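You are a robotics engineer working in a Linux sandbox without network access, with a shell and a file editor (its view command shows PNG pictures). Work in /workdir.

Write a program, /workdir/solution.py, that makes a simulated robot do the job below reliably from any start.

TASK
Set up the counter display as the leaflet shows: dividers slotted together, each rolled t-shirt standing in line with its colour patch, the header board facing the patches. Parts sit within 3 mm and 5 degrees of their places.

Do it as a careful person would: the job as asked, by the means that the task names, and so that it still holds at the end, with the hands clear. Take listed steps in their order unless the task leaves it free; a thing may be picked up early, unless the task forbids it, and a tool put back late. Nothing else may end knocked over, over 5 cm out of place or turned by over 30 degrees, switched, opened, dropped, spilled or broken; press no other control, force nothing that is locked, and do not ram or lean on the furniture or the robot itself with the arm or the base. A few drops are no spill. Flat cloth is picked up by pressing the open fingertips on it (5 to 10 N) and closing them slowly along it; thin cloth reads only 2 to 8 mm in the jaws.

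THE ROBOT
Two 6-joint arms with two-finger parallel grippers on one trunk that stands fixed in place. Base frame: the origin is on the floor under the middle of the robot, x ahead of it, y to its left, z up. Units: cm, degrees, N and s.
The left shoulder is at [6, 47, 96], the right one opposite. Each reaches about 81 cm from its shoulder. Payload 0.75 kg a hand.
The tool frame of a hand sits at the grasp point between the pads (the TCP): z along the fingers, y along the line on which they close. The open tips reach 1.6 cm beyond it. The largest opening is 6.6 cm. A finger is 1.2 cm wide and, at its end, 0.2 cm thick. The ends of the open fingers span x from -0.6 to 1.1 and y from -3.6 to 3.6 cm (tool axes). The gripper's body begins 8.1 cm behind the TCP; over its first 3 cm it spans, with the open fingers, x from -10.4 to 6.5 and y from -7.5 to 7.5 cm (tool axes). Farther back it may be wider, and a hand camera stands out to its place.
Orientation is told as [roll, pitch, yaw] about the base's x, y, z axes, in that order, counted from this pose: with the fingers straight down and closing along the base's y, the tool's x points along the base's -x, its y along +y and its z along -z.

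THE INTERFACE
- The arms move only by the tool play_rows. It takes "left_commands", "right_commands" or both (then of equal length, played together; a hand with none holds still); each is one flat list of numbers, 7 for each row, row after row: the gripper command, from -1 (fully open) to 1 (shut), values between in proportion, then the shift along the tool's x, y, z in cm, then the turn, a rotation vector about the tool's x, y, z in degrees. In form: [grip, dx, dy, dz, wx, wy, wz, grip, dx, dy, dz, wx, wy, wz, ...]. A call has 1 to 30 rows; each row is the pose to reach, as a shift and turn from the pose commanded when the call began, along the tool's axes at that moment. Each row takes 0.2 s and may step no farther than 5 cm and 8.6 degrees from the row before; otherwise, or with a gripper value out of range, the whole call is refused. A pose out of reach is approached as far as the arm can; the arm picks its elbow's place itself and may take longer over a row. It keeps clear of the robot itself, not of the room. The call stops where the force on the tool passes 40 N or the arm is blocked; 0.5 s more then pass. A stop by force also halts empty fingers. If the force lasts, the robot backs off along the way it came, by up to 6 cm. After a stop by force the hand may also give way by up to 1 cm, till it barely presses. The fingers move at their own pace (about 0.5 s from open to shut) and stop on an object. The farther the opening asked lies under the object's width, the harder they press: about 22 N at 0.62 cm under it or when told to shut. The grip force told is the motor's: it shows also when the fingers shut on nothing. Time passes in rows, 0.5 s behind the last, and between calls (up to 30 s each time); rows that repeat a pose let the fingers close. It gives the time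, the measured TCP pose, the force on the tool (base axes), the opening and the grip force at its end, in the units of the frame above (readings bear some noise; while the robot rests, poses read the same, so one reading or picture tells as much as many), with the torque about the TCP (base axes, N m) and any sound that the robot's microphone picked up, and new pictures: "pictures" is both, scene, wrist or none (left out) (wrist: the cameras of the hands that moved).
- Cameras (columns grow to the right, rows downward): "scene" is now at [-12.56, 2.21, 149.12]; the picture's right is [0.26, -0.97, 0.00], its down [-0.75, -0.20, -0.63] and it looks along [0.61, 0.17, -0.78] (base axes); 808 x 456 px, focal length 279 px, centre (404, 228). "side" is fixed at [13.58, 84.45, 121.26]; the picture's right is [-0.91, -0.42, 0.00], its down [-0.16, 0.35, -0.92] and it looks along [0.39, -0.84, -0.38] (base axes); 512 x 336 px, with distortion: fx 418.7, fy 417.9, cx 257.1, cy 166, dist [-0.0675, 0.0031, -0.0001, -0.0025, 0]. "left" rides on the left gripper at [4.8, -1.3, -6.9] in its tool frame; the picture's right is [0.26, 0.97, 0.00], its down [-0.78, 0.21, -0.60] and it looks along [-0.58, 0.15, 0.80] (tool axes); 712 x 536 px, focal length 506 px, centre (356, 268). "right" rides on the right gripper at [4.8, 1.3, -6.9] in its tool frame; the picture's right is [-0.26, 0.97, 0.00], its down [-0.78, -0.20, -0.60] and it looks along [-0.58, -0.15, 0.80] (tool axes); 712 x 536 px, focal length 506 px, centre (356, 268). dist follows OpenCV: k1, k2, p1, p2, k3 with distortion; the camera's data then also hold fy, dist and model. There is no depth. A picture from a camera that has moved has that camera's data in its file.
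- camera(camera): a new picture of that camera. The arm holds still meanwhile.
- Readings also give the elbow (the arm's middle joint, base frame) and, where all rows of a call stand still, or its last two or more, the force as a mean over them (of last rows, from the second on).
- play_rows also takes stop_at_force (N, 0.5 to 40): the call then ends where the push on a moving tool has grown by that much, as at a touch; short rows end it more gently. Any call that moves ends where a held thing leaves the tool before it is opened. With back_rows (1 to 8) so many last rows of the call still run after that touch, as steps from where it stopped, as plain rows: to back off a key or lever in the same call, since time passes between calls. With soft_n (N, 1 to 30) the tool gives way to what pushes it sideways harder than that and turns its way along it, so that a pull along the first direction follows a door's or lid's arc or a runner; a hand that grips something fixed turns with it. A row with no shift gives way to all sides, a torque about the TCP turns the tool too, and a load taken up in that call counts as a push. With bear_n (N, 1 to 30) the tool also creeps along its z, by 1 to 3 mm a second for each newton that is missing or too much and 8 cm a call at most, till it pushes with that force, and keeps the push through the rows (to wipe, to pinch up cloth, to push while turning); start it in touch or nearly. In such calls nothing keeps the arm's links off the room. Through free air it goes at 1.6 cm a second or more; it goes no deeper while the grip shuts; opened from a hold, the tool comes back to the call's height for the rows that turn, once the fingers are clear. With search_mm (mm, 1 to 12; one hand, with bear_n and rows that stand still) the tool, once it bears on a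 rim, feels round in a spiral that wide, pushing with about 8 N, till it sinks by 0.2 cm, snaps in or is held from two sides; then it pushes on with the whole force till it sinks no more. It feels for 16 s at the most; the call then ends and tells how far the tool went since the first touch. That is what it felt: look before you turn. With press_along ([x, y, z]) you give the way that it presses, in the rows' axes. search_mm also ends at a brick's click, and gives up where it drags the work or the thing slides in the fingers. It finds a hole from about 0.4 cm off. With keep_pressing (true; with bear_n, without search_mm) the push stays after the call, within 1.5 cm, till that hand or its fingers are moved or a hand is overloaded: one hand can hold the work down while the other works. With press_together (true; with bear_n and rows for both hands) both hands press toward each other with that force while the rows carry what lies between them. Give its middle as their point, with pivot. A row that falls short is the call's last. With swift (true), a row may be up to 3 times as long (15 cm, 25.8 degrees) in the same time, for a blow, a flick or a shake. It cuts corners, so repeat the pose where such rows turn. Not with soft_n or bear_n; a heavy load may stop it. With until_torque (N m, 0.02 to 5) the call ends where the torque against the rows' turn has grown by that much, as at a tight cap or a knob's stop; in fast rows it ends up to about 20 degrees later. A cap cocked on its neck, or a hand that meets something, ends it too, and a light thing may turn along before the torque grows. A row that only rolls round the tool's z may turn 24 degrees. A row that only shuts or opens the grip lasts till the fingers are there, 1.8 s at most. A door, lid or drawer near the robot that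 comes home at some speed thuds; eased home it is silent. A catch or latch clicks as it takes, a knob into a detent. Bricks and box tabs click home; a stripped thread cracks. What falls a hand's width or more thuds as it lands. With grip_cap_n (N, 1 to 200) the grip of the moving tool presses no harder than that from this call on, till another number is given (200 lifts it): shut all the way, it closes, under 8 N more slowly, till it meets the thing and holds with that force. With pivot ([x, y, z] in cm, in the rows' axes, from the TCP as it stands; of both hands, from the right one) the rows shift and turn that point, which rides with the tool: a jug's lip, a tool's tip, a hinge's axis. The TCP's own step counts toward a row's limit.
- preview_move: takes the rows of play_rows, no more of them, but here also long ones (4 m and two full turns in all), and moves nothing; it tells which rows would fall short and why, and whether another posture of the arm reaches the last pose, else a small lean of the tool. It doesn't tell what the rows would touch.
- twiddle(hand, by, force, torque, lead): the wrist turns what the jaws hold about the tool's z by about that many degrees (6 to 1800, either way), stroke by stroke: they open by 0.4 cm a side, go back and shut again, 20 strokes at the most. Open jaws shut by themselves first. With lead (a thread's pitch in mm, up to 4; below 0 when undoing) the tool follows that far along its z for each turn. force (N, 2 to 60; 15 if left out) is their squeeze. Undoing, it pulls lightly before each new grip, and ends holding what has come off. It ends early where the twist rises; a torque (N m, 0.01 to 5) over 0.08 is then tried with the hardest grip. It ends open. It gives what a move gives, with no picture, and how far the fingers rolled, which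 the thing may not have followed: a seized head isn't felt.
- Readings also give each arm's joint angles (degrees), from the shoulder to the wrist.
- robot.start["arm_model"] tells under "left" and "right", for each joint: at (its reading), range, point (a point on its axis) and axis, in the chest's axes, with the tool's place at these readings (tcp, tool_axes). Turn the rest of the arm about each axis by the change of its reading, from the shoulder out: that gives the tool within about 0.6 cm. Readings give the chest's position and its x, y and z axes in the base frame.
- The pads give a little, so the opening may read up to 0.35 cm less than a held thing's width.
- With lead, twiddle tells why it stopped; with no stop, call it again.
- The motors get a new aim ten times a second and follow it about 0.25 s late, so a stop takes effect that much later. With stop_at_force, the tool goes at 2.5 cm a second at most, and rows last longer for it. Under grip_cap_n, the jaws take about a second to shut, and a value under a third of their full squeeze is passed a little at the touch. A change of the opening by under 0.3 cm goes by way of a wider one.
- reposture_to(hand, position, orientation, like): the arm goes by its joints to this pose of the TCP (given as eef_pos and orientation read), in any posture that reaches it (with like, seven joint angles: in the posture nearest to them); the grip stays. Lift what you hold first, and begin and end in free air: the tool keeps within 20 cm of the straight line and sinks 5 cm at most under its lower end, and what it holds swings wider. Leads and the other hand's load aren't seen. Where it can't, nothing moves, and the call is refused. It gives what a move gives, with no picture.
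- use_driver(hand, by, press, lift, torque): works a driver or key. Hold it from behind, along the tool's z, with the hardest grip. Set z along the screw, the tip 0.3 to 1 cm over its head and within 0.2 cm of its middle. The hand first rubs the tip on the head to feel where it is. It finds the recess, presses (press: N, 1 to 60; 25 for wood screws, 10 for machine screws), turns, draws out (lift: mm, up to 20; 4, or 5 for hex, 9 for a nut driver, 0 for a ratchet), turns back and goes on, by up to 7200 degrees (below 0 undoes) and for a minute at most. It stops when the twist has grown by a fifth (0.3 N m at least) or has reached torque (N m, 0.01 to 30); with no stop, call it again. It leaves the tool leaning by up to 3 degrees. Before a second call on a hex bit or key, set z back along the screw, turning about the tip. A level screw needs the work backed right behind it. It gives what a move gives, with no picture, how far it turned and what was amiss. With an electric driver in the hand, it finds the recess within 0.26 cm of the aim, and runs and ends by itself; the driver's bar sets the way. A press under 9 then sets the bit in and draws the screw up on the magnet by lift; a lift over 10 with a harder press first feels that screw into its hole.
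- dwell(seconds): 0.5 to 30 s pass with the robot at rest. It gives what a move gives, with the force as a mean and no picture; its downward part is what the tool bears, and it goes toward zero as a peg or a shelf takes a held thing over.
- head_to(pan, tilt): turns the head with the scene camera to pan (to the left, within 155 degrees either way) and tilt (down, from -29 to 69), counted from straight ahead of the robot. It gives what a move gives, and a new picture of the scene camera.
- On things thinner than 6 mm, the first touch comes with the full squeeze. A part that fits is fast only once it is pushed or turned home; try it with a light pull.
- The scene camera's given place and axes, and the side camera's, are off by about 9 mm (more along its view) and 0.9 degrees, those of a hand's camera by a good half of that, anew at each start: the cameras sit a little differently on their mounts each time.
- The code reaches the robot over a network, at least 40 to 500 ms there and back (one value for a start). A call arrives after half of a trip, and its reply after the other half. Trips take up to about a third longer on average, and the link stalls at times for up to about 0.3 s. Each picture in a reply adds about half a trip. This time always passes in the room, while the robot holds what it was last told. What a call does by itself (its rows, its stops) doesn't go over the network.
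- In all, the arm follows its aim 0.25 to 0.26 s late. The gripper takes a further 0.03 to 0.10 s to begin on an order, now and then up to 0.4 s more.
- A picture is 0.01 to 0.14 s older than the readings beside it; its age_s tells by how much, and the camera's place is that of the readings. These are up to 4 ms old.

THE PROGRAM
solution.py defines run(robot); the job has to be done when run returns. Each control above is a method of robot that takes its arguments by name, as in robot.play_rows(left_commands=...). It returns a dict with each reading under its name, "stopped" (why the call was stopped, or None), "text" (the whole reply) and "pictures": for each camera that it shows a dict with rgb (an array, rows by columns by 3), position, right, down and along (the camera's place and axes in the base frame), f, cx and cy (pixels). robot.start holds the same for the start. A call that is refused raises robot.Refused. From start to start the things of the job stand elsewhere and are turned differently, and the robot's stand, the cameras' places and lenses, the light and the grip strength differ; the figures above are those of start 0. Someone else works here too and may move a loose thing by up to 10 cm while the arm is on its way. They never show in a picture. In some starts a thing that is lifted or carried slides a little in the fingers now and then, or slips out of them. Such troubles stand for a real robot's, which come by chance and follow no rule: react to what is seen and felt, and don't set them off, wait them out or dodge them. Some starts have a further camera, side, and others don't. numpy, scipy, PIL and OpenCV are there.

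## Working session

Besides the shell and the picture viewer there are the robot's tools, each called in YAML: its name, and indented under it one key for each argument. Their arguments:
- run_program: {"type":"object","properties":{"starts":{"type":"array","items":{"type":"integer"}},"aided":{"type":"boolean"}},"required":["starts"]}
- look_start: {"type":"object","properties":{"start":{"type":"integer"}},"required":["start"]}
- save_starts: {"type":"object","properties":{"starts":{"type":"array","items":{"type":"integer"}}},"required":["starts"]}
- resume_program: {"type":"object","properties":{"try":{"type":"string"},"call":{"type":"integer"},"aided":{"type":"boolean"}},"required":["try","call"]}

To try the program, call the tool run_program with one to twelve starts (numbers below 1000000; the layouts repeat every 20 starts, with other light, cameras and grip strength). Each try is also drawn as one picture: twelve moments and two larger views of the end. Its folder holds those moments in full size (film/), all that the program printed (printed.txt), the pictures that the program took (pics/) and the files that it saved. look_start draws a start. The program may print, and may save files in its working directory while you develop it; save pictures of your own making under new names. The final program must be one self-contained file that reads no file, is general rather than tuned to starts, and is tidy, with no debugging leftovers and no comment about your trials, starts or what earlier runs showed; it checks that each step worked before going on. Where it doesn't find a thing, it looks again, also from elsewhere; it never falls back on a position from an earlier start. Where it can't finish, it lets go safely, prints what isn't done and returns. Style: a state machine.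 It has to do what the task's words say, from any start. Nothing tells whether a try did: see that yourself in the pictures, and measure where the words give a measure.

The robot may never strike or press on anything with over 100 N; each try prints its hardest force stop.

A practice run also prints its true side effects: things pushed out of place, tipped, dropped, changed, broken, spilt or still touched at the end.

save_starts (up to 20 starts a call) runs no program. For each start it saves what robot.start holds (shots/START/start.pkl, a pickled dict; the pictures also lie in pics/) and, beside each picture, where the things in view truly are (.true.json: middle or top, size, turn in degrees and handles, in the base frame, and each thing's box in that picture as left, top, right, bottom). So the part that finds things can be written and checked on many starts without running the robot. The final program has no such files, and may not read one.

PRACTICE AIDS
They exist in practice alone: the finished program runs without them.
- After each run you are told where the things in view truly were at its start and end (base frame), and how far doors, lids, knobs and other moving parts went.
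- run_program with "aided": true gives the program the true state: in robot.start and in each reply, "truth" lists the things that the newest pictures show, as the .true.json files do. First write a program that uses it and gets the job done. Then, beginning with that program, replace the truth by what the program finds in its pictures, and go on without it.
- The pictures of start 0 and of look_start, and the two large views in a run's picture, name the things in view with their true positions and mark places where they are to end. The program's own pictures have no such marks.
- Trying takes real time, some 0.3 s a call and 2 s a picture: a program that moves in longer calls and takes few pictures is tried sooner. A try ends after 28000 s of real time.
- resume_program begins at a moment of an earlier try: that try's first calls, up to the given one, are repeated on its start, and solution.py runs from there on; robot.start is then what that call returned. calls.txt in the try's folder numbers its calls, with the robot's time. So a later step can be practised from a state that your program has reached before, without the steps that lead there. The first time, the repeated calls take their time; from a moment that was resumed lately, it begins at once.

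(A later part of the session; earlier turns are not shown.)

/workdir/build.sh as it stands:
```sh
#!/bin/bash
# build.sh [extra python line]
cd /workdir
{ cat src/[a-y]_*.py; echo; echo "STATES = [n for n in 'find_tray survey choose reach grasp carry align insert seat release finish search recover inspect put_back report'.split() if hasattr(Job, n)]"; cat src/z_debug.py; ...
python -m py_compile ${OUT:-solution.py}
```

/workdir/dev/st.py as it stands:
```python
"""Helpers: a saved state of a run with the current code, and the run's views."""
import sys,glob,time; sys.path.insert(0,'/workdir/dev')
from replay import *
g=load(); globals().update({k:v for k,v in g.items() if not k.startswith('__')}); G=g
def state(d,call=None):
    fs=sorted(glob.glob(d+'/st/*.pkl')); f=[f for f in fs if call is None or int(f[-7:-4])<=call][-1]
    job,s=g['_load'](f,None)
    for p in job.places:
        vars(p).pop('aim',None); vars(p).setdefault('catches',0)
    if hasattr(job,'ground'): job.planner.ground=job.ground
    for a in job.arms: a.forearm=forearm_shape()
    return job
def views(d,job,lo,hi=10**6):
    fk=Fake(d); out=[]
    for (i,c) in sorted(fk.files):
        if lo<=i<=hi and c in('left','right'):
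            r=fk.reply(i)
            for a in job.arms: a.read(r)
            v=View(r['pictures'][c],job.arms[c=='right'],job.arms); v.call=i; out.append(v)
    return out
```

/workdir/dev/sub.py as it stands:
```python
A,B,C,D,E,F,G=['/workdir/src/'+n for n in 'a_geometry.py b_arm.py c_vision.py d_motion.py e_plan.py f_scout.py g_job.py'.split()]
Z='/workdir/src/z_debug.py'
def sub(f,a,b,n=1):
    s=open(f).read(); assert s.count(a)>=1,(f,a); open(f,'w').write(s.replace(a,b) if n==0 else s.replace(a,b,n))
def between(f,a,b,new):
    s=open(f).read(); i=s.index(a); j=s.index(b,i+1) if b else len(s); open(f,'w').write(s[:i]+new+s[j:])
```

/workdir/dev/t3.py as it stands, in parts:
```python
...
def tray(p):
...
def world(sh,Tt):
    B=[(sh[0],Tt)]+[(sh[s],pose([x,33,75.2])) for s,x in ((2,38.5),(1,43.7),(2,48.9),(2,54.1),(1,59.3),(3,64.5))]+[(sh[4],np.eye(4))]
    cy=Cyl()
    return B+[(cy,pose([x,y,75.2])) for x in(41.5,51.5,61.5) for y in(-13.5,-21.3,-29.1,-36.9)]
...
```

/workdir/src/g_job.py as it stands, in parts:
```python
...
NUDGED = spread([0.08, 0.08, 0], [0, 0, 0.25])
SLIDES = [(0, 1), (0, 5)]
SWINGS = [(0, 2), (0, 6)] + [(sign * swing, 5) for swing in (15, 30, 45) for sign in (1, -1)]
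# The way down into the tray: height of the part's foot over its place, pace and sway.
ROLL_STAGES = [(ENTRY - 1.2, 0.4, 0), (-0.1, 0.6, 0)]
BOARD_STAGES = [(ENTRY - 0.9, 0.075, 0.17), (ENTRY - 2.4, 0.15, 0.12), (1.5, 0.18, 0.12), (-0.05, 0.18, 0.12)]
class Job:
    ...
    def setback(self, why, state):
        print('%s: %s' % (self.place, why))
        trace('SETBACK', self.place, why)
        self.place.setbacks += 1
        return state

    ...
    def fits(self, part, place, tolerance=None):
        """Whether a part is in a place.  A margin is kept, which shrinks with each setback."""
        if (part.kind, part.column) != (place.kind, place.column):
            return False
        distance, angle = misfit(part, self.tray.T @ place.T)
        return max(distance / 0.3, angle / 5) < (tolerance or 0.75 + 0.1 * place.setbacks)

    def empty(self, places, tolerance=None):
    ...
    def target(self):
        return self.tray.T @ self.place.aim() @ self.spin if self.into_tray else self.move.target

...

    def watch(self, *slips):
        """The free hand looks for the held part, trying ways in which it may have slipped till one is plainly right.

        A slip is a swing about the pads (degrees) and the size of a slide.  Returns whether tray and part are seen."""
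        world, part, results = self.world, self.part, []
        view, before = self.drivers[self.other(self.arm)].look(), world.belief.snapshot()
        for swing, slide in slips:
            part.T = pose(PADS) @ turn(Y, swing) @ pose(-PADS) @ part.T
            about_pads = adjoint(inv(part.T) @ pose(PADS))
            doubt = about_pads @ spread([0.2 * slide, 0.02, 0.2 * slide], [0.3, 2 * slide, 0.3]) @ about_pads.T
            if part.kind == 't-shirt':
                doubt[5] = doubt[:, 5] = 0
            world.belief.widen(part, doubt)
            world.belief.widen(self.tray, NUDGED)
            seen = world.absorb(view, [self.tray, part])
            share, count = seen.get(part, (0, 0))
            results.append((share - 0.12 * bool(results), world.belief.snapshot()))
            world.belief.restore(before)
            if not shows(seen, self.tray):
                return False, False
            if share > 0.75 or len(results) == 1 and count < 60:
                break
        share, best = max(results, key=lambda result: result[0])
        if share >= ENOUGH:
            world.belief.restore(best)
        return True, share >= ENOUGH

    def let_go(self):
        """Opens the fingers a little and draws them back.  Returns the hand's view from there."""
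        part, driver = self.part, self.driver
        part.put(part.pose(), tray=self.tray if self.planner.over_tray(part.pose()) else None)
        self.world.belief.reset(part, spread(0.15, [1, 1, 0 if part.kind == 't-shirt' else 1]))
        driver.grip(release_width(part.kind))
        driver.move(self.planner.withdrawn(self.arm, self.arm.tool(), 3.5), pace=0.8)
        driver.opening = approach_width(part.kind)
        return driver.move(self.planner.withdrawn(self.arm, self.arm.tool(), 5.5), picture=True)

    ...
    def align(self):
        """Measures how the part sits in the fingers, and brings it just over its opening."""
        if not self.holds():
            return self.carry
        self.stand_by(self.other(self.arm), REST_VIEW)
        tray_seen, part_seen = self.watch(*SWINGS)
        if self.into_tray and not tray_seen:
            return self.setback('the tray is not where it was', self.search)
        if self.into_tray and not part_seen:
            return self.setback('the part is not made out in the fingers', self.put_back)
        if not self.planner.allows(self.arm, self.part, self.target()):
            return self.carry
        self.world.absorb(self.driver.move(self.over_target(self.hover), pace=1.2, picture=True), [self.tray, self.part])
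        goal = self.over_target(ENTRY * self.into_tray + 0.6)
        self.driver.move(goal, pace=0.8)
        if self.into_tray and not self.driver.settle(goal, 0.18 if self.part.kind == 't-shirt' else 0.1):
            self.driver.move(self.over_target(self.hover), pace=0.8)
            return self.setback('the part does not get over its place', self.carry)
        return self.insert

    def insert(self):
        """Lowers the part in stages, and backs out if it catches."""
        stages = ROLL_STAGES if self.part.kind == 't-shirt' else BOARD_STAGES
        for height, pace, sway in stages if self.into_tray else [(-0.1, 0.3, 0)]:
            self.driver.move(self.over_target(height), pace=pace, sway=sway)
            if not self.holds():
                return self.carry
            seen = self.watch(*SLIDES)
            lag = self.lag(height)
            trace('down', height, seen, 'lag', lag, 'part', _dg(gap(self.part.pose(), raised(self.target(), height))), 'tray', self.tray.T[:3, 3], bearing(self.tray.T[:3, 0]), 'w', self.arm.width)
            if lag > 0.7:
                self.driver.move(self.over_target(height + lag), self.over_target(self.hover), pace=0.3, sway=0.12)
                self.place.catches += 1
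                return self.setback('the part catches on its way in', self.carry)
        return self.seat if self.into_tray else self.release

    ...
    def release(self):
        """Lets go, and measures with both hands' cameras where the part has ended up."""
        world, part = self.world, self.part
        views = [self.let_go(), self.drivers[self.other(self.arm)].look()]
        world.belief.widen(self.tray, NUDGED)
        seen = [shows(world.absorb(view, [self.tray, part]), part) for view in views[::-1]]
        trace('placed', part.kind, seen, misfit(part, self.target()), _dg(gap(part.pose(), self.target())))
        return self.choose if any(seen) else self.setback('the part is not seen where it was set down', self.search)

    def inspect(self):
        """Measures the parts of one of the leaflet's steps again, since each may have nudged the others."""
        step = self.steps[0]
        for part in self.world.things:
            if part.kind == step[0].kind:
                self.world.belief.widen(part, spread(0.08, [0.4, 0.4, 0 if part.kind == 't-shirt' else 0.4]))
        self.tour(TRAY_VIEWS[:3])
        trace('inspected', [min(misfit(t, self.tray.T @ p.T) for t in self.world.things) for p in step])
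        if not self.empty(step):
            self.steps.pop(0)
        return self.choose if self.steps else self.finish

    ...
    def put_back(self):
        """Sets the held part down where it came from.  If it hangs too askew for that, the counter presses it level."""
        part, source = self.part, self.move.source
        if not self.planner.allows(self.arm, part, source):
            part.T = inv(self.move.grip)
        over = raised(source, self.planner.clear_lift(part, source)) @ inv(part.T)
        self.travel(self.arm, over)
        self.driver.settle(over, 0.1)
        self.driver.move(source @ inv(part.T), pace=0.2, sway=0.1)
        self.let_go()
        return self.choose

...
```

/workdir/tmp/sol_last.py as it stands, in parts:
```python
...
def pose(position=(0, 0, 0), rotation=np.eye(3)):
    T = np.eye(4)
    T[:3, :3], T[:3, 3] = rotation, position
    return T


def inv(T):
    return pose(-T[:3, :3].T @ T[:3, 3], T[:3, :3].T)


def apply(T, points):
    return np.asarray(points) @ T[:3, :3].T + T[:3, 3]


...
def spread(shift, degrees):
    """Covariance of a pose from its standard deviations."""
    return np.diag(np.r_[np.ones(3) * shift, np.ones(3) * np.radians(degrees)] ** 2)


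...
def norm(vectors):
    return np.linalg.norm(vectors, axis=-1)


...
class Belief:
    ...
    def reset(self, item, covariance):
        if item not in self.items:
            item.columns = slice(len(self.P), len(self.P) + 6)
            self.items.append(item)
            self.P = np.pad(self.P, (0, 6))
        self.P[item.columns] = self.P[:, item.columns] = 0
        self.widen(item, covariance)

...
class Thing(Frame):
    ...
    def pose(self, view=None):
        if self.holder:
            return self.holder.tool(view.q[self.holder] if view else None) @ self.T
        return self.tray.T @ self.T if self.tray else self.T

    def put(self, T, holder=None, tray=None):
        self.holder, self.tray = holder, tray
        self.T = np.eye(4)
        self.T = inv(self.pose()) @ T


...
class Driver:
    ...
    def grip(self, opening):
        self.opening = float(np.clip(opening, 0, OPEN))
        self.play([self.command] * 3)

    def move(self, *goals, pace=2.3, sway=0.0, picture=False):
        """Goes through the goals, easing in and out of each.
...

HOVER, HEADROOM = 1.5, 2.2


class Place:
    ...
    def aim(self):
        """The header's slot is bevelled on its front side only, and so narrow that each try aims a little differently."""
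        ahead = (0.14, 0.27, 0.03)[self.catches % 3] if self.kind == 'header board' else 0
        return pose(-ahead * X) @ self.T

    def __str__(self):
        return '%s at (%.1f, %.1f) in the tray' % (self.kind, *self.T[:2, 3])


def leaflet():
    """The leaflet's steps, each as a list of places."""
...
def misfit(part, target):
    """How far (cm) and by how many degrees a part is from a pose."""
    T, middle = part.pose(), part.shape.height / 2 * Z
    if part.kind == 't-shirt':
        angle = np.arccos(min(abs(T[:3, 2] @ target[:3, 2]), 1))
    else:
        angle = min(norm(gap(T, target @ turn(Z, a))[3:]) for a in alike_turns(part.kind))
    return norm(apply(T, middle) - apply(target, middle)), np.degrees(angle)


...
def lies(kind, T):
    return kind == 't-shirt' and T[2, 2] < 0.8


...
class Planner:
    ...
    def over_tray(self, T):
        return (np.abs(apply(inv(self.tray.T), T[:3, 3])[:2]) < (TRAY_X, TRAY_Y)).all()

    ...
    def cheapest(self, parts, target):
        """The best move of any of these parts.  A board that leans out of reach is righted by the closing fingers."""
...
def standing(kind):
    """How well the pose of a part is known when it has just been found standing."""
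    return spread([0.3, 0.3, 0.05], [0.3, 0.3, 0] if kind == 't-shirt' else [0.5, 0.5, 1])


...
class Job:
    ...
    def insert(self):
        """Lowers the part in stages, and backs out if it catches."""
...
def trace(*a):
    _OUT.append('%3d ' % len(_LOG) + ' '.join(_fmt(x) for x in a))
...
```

```bash
cd /workdir; cat > tmp/regr.py <<'E'
import sys; sys.path.insert(0,'/workdir/dev')
from st import *
job=state('runs/017_start69',481)
old=G['approach_width']
for w in (6.6,5.8,5.5,5.2):
    G['approach_width']=lambda kind: w if kind=='t-shirt' else old(kind)
    out=[]
    for p in job.places[5:17]:
        part=min((t for t in job.world.things if t.kind=='t-shirt'),key=lambda t: misfit(t,job.tray.T@p.T)[0])
        m=job.planner.cheapest([part],job.tray.T@p.T)
        out.append('%s%.0f'%(m.arm.name[0],m.cost) if m else '--')
    print(w,out)
E
time python tmp/regr.py
```

```text
6.6 ['--', 'l7', 'l4', '--', '--', 'l7', '--', '--', 'l9', '--', 'r11', 'r3']
5.8 ['--', 'l7', 'l4', '--', '--', 'l7', '--', '--', 'l9', '--', 'r11', 'r3']
5.5 ['--', 'l7', 'l4', '--', '--', 'l7', '--', '--', 'l9', '--', 'r11', 'r3']
5.2 ['--', 'l7', 'l4', '--', '--', 'l7', '--', '--', 'l9', '--', 'r11', 'r3']
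real	4m25.054s
user	4m18.693s
sys	0m0.194s
```

```bash
cd /workdir; python - <<'E'
import sys; sys.path.insert(0,'dev')
from sub import *
sub(E,'''        return pose(-ahead * X) @ self.T

''','''        return pose(-ahead * X) @ self.T

    def tolerance(self):
        """The share of the allowed misfit that is accepted.  A margin is kept, which shrinks with each setback."""
        return min((0.7 if self.kind == 't-shirt' else 0.9) + 0.1 * self.setbacks, 1.1)

''')
sub(E,'''    """How far (cm) and by how many degrees a part is from a pose."""''','''    """How far (cm) and by how many degrees a part is from a pose on a floor, under which it can't be."""''')
sub(E,'''    return norm(apply(T, middle) - apply(target, middle)), np.degrees(angle)''','''    shift = apply(T, middle) - apply(target, middle)
    return norm([*shift[:2], max(shift[2], 0)]), np.degrees(angle)''')
sub(E,'''HOVER, HEADROOM = 1.5, 2.2
''','''HOVER, HEADROOM = 1.5, 2.2
ALLOWED_MISFIT = 0.3, 5  # cm and degrees
''')
sub(G,'''        """Whether a part is in a place.  A margin is kept, which shrinks with each setback."""
        if (part.kind, part.column) != (place.kind, place.column):
            return False
        distance, angle = misfit(part, self.tray.T @ place.T)
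        return max(distance / 0.3, angle / 5) < (tolerance or 0.75 + 0.1 * place.setbacks)
''','''        if (part.kind, part.column) != (place.kind, place.column):
            return False
        return np.divide(misfit(part, self.tray.T @ place.T), ALLOWED_MISFIT).max() < (tolerance or place.tolerance())
''')
sub(G,'''SLIDES = [(0, 1), (0, 5)]
SWINGS = [(0, 2), (0, 6)] + [(sign * swing, 5) for swing in (15, 30, 45) for sign in (1, -1)]
''','''# Ways in which a part may slip while it is carried or lowered: a swing about the pads (degrees) and the size of a slide.
CARRY_SLIPS = [(0, 2), (0, 6)] + [(sign * swing, 5) for swing in (15, 30, 45) for sign in (1, -1)]
ROLL_SLIPS, BOARD_SLIPS = [(0, 0.2), (0, 5)], [(0, 1), (0, 5)]
''')
sub(G,"def watch(self, *slips):","def watch(self, slips):")
sub(G,"A slip is a swing about the pads (degrees) and the size of a slide.  Returns whether tray and part are seen.","Returns whether the tray is seen, and whether the part is.")
sub(G,"self.watch(*SWINGS)","self.watch(CARRY_SLIPS)")
sub(G,"        stages = ROLL_STAGES if self.part.kind == 't-shirt' else BOARD_STAGES\n","        stages, slips = (ROLL_STAGES, ROLL_SLIPS) if self.part.kind == 't-shirt' else (BOARD_STAGES, BOARD_SLIPS)\n")
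sub(G,"seen = self.watch(*SLIDES)","self.watch(slips)")
sub(G,"trace('down', height, seen, 'lag'","trace('down', height, 'lag'")
sub(G,"self.watch(*SLIDES)","self.watch(BOARD_SLIPS)")
between(G,"    def let_go(self):","        driver.grip(release_width",'''    def let_go(self, goal):
        """Opens the fingers a little on a part that is down at goal, and draws them back.  Returns their view from there."""
        part, driver = self.part, self.driver
        stands_free = part.kind == 't-shirt' and not lies(part.kind, goal)
        part.put(goal if stands_free else part.pose(), tray=self.tray if self.planner.over_tray(goal) else None)
        self.world.belief.reset(part, standing(part.kind) if stands_free else spread(0.15, 1))
''')
sub(G,"views = [self.let_go(), ","views = [self.let_go(self.target()), ")
sub(G,'''        self.driver.move(source @ inv(part.T), pace=0.2, sway=0.1)
        self.let_go()
''','''        with suppress(Stopped):
            self.driver.move(source @ inv(part.T), pace=0.2, sway=0.1)
        self.let_go(source)
''')
sub(G,"spread(0.08, [0.4, 0.4, 0 if part.kind == 't-shirt' else 0.4])","spread(0.08, 0 if part.kind == 't-shirt' else 0.4)")
E
grep -n "stands_free" -B4 -A8 src/g_job.py | head -40; ./build.sh; sed -n 1,60p dev/kin.py
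```

```text
178-
179-    def let_go(self, goal):
180-        """Opens the fingers a little on a part that is down at goal, and draws them back.  Returns their view from there."""
181-        part, driver = self.part, self.driver
182:        stands_free = part.kind == 't-shirt' and not lies(part.kind, goal)
183:        part.put(goal if stands_free else part.pose(), tray=self.tray if self.planner.over_tray(goal) else None)
184:        self.world.belief.reset(part, standing(part.kind) if stands_free else spread(0.15, 1))
185-        driver.grip(release_width(part.kind))
186-        driver.move(self.planner.withdrawn(self.arm, self.arm.tool(), 3.5), pace=0.8)
187-        driver.opening = approach_width(part.kind)
188-        return driver.move(self.planner.withdrawn(self.arm, self.arm.tool(), 5.5), picture=True)
189-
190-    # ---- states: finding the things
191-
192-    def find_tray(self):
"""Runs the job on a flawless kinematic robot, without pictures, from the survey of a recorded run."""
import sys,glob,time; sys.path.insert(0,'/workdir/dev')
from replay import *
from scipy.spatial.transform import Rotation
def sim(d,tweak=None,quiet=False):
    g=load(); G=type('G',(),g)
    start=pickle.load(open(d+'/log.pkl','rb'))[0]
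    f=sorted(glob.glob(d+'/st/*.pkl'))[0]
    src=open(d+'/solution.py').read(); og=load(src=d+'/solution.py'); old,_=og['_load'](f,None)
    class R:
        class Refused(Exception): pass
        def __init__(s):
            s.start=start; s.a={n:g['Arm'](n,start) for n in ('left','right')}; s.cmd={n:a.chain(a.q)[0] for n,a in s.a.items()}; s.t=0; s.qs=[]; s.w={'left':6.6,'right':6.6}
        def rep(s):
            r={'stopped':None,'text':'','time_s':s.t,'pictures':{n:start['pictures'][n] for n in s.a}}
            for n,a in s.a.items():
                T=a.chain(a.q)[0]; r[n+'_eef_pos']=T[:3,3]; r[n+'_orientation']=Rotation.from_matrix(T[:3,:3]@g['FINGERS_DOWN']).as_euler('xyz',degrees=True)
                r[n+'_joint angles']=np.insert(np.degrees(a.q),2,0); r[n+'_width']=s.w[n]
            return r
        def play_rows(s,pictures=None,**k):
            (n,rows),=k.items(); n=n.split('_')[0]; a=s.a[n]; rows=np.reshape(rows,(-1,7)); assert len(rows)<=30
            dd=np.diff(np.vstack([np.zeros(7),rows]),axis=0); assert np.linalg.norm(dd[:,1:4],axis=1).max()<5 and np.linalg.norm(dd[:,4:],axis=1).max()<8.6
            for r in rows:
                T=s.cmd[n]@g['step'](np.r_[r[1:4],np.radians(r[4:])]); q=a.solve(T,a.q); s.qs.append(np.r_[np.degrees(q),np.degrees(np.abs(q-a.q).max()),np.linalg.norm(g['gap'](T,a.chain(q)[0])),len(g['_LOG'])]); a.q=q
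            s.cmd[n]=T; s.t+=0.2*len(rows)+0.8; s.w[n]=max((1-r[0])*3.3,g['thickness'](job.part.kind)-0.1 if job.part else 0); return s.rep()
    r=R(); job=g['Job'](g['_Rec'](r))
    g['Driver'].lead=lambda s,q,h:s.arm.chain(q)[0]
    g['World'].absorb=lambda s,v,first=(),**k:{t:(1,200) for t in s.things}
    g['World'].support=lambda s,v,t:(1,200)
    for a,o in zip(job.arms,old.arms): a.base.T,a.offsets.angles,a.mount.T=o.base.T,o.offsets.angles,o.mount.T; job.drivers[a].command=r.cmd[a.name]; job.drivers[a].anchored=True
    job.tray.T=old.tray.T; job.planner.ground=getattr(old,'ground',None) if hasattr(old,'ground') else old.planner.ground
    for o in old.world.things[1:]:
        t=g['Thing'](o.kind,o.T); t.column=o.column; job.world.add(t,g['standing'](t.kind))
    if tweak: tweak(g,job)
    t0=time.process_time(); job.run(job.choose); q=np.array(r.qs)
    if not quiet: print('\n'.join(l[:200] for l in g['_OUT'] if '== plan' in l or 'SETB' in l or 'STAND' in l))
    print(d,'left',len(job.empty(job.places,1)),'moves',sum('== plan' in l for l in g['_OUT']),'t %.0f cpu %.0f'%(r.t,time.process_time()-t0),'\n min',q.min(0)[:6].round(),'at',q[q.argmin(0)[:6],-1],'\n max',q.max(0)[:8].round(1),'at',q[q.argmax(0)[:8],-1],flush=True)
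    return g,job
if __name__=='__main__':
    for d in sys.argv[1:]: sim('runs/'+d,quiet=len(sys.argv)>2)
```

```bash
cd /workdir; time python dev/replay.py runs/017_start70 215 2>&1 | grep -E "placed|diverged|Error|Traceback|down|seat \[" | tail -22 | cut -c1-200; grep -E "placed t-" runs/017_start70/trace.txt | head -3
```

```text
136 seat [0.08 -0.05 -0.00] -0.04
136 seat [0.08 -0.05 -0.00] -0.04
136 seat [0.08 -0.05 -0.00] -0.04
136 seat [0.08 -0.05 -0.00] -0.04
140 placed short divider [True True] [0.08 0.41] [0.08 -0.02 -0.08 -0.21 -0.02 -0.35]
157 down 4.67 lag -0.14 part [-0.02 -0.07 -0.16 -0.03 0.16 -0.01] tray [52.03 4.50 75.03] 0.18 w 0.23
159 down 3.17 lag -0.06 part [0.01 -0.11 -0.10 -0.31 0.06 0.17] tray [52.03 4.50 75.03] 0.18 w 0.23
161 down 1.50 lag -0.09 part [0.01 -0.11 -0.12 -0.20 -0.02 0.17] tray [52.03 4.50 75.03] 0.18 w 0.23
163 down -0.05 lag 0.07 part [0.03 -0.02 0.03 -0.26 -0.02 0.24] tray [52.03 4.48 75.03] 0.22 w 0.23
163 seat [0.03 -0.02 -0.00] 0.02
163 seat [0.03 -0.02 -0.00] 0.02
163 seat [0.03 -0.02 -0.00] 0.02
163 seat [0.03 -0.02 -0.00] 0.02
167 placed short divider [True True] [0.05 0.32] [0.05 -0.02 -0.07 -0.10 0.06 0.30]
191 down -0.10 lag 0.10 part [0.02 0.04 0.10 0.09 0.01 0.08] tray [52.04 4.47 75.03] 0.23 w 4.26
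195 placed t-shirt [True True] [0.06 0.04] [0.04 0.04 0.00 0.03 0.02 0.00]
209 down 4.37 lag -0.06 part [-0.03 0.01 -0.07 0.04 0.13 -0.09] tray [52.04 4.48 75.03] 0.19 w 4.22
211 down -0.10 lag 0.06 part [0.16 -0.13 0.05 -0.24 -0.26 -0.15] tray [52.04 4.48 75.03] 0.18 w 4.22
211 seat [0.16 -0.13 -0.00] -0.04
212 seat [0.12 -0.11 -0.00] -0.04
213 seat [0.08 -0.03 -0.00] 0.00
213 seat [0.08 -0.03 -0.00] 0.00
195 placed t-shirt [True True] [0.06 0.05] [0.04 0.05 0.00 0.05 0.02 0.08]
217 placed t-shirt [True True] [0.09 0.53] [0.08 -0.10 0.01 -0.41 -0.33 -0.03]
233 placed t-shirt [True True] [0.08 0.01] [0.04 0.07 0.00 -0.01 -0.00 -0.02]
real	6m7.577s
user	6m26.998s
sys	0m1.175s
```

```bash
cd /workdir; mkdir -p bak/v8 && cp src/*.py bak/v8/; ./build.sh; tail -3 solution.py | cut -c1-100; df -h /workdir | tail -1
```

```text
    open(_DIR + '/trace.txt', 'w').write('\n'.join(_OUT) + '\n')
    print('calls', len(_LOG), 'done', sum(any(job.fits(t, p) for t in job.world.things) for p in job

/dev/vda        252G   11G   71G  14% /
```

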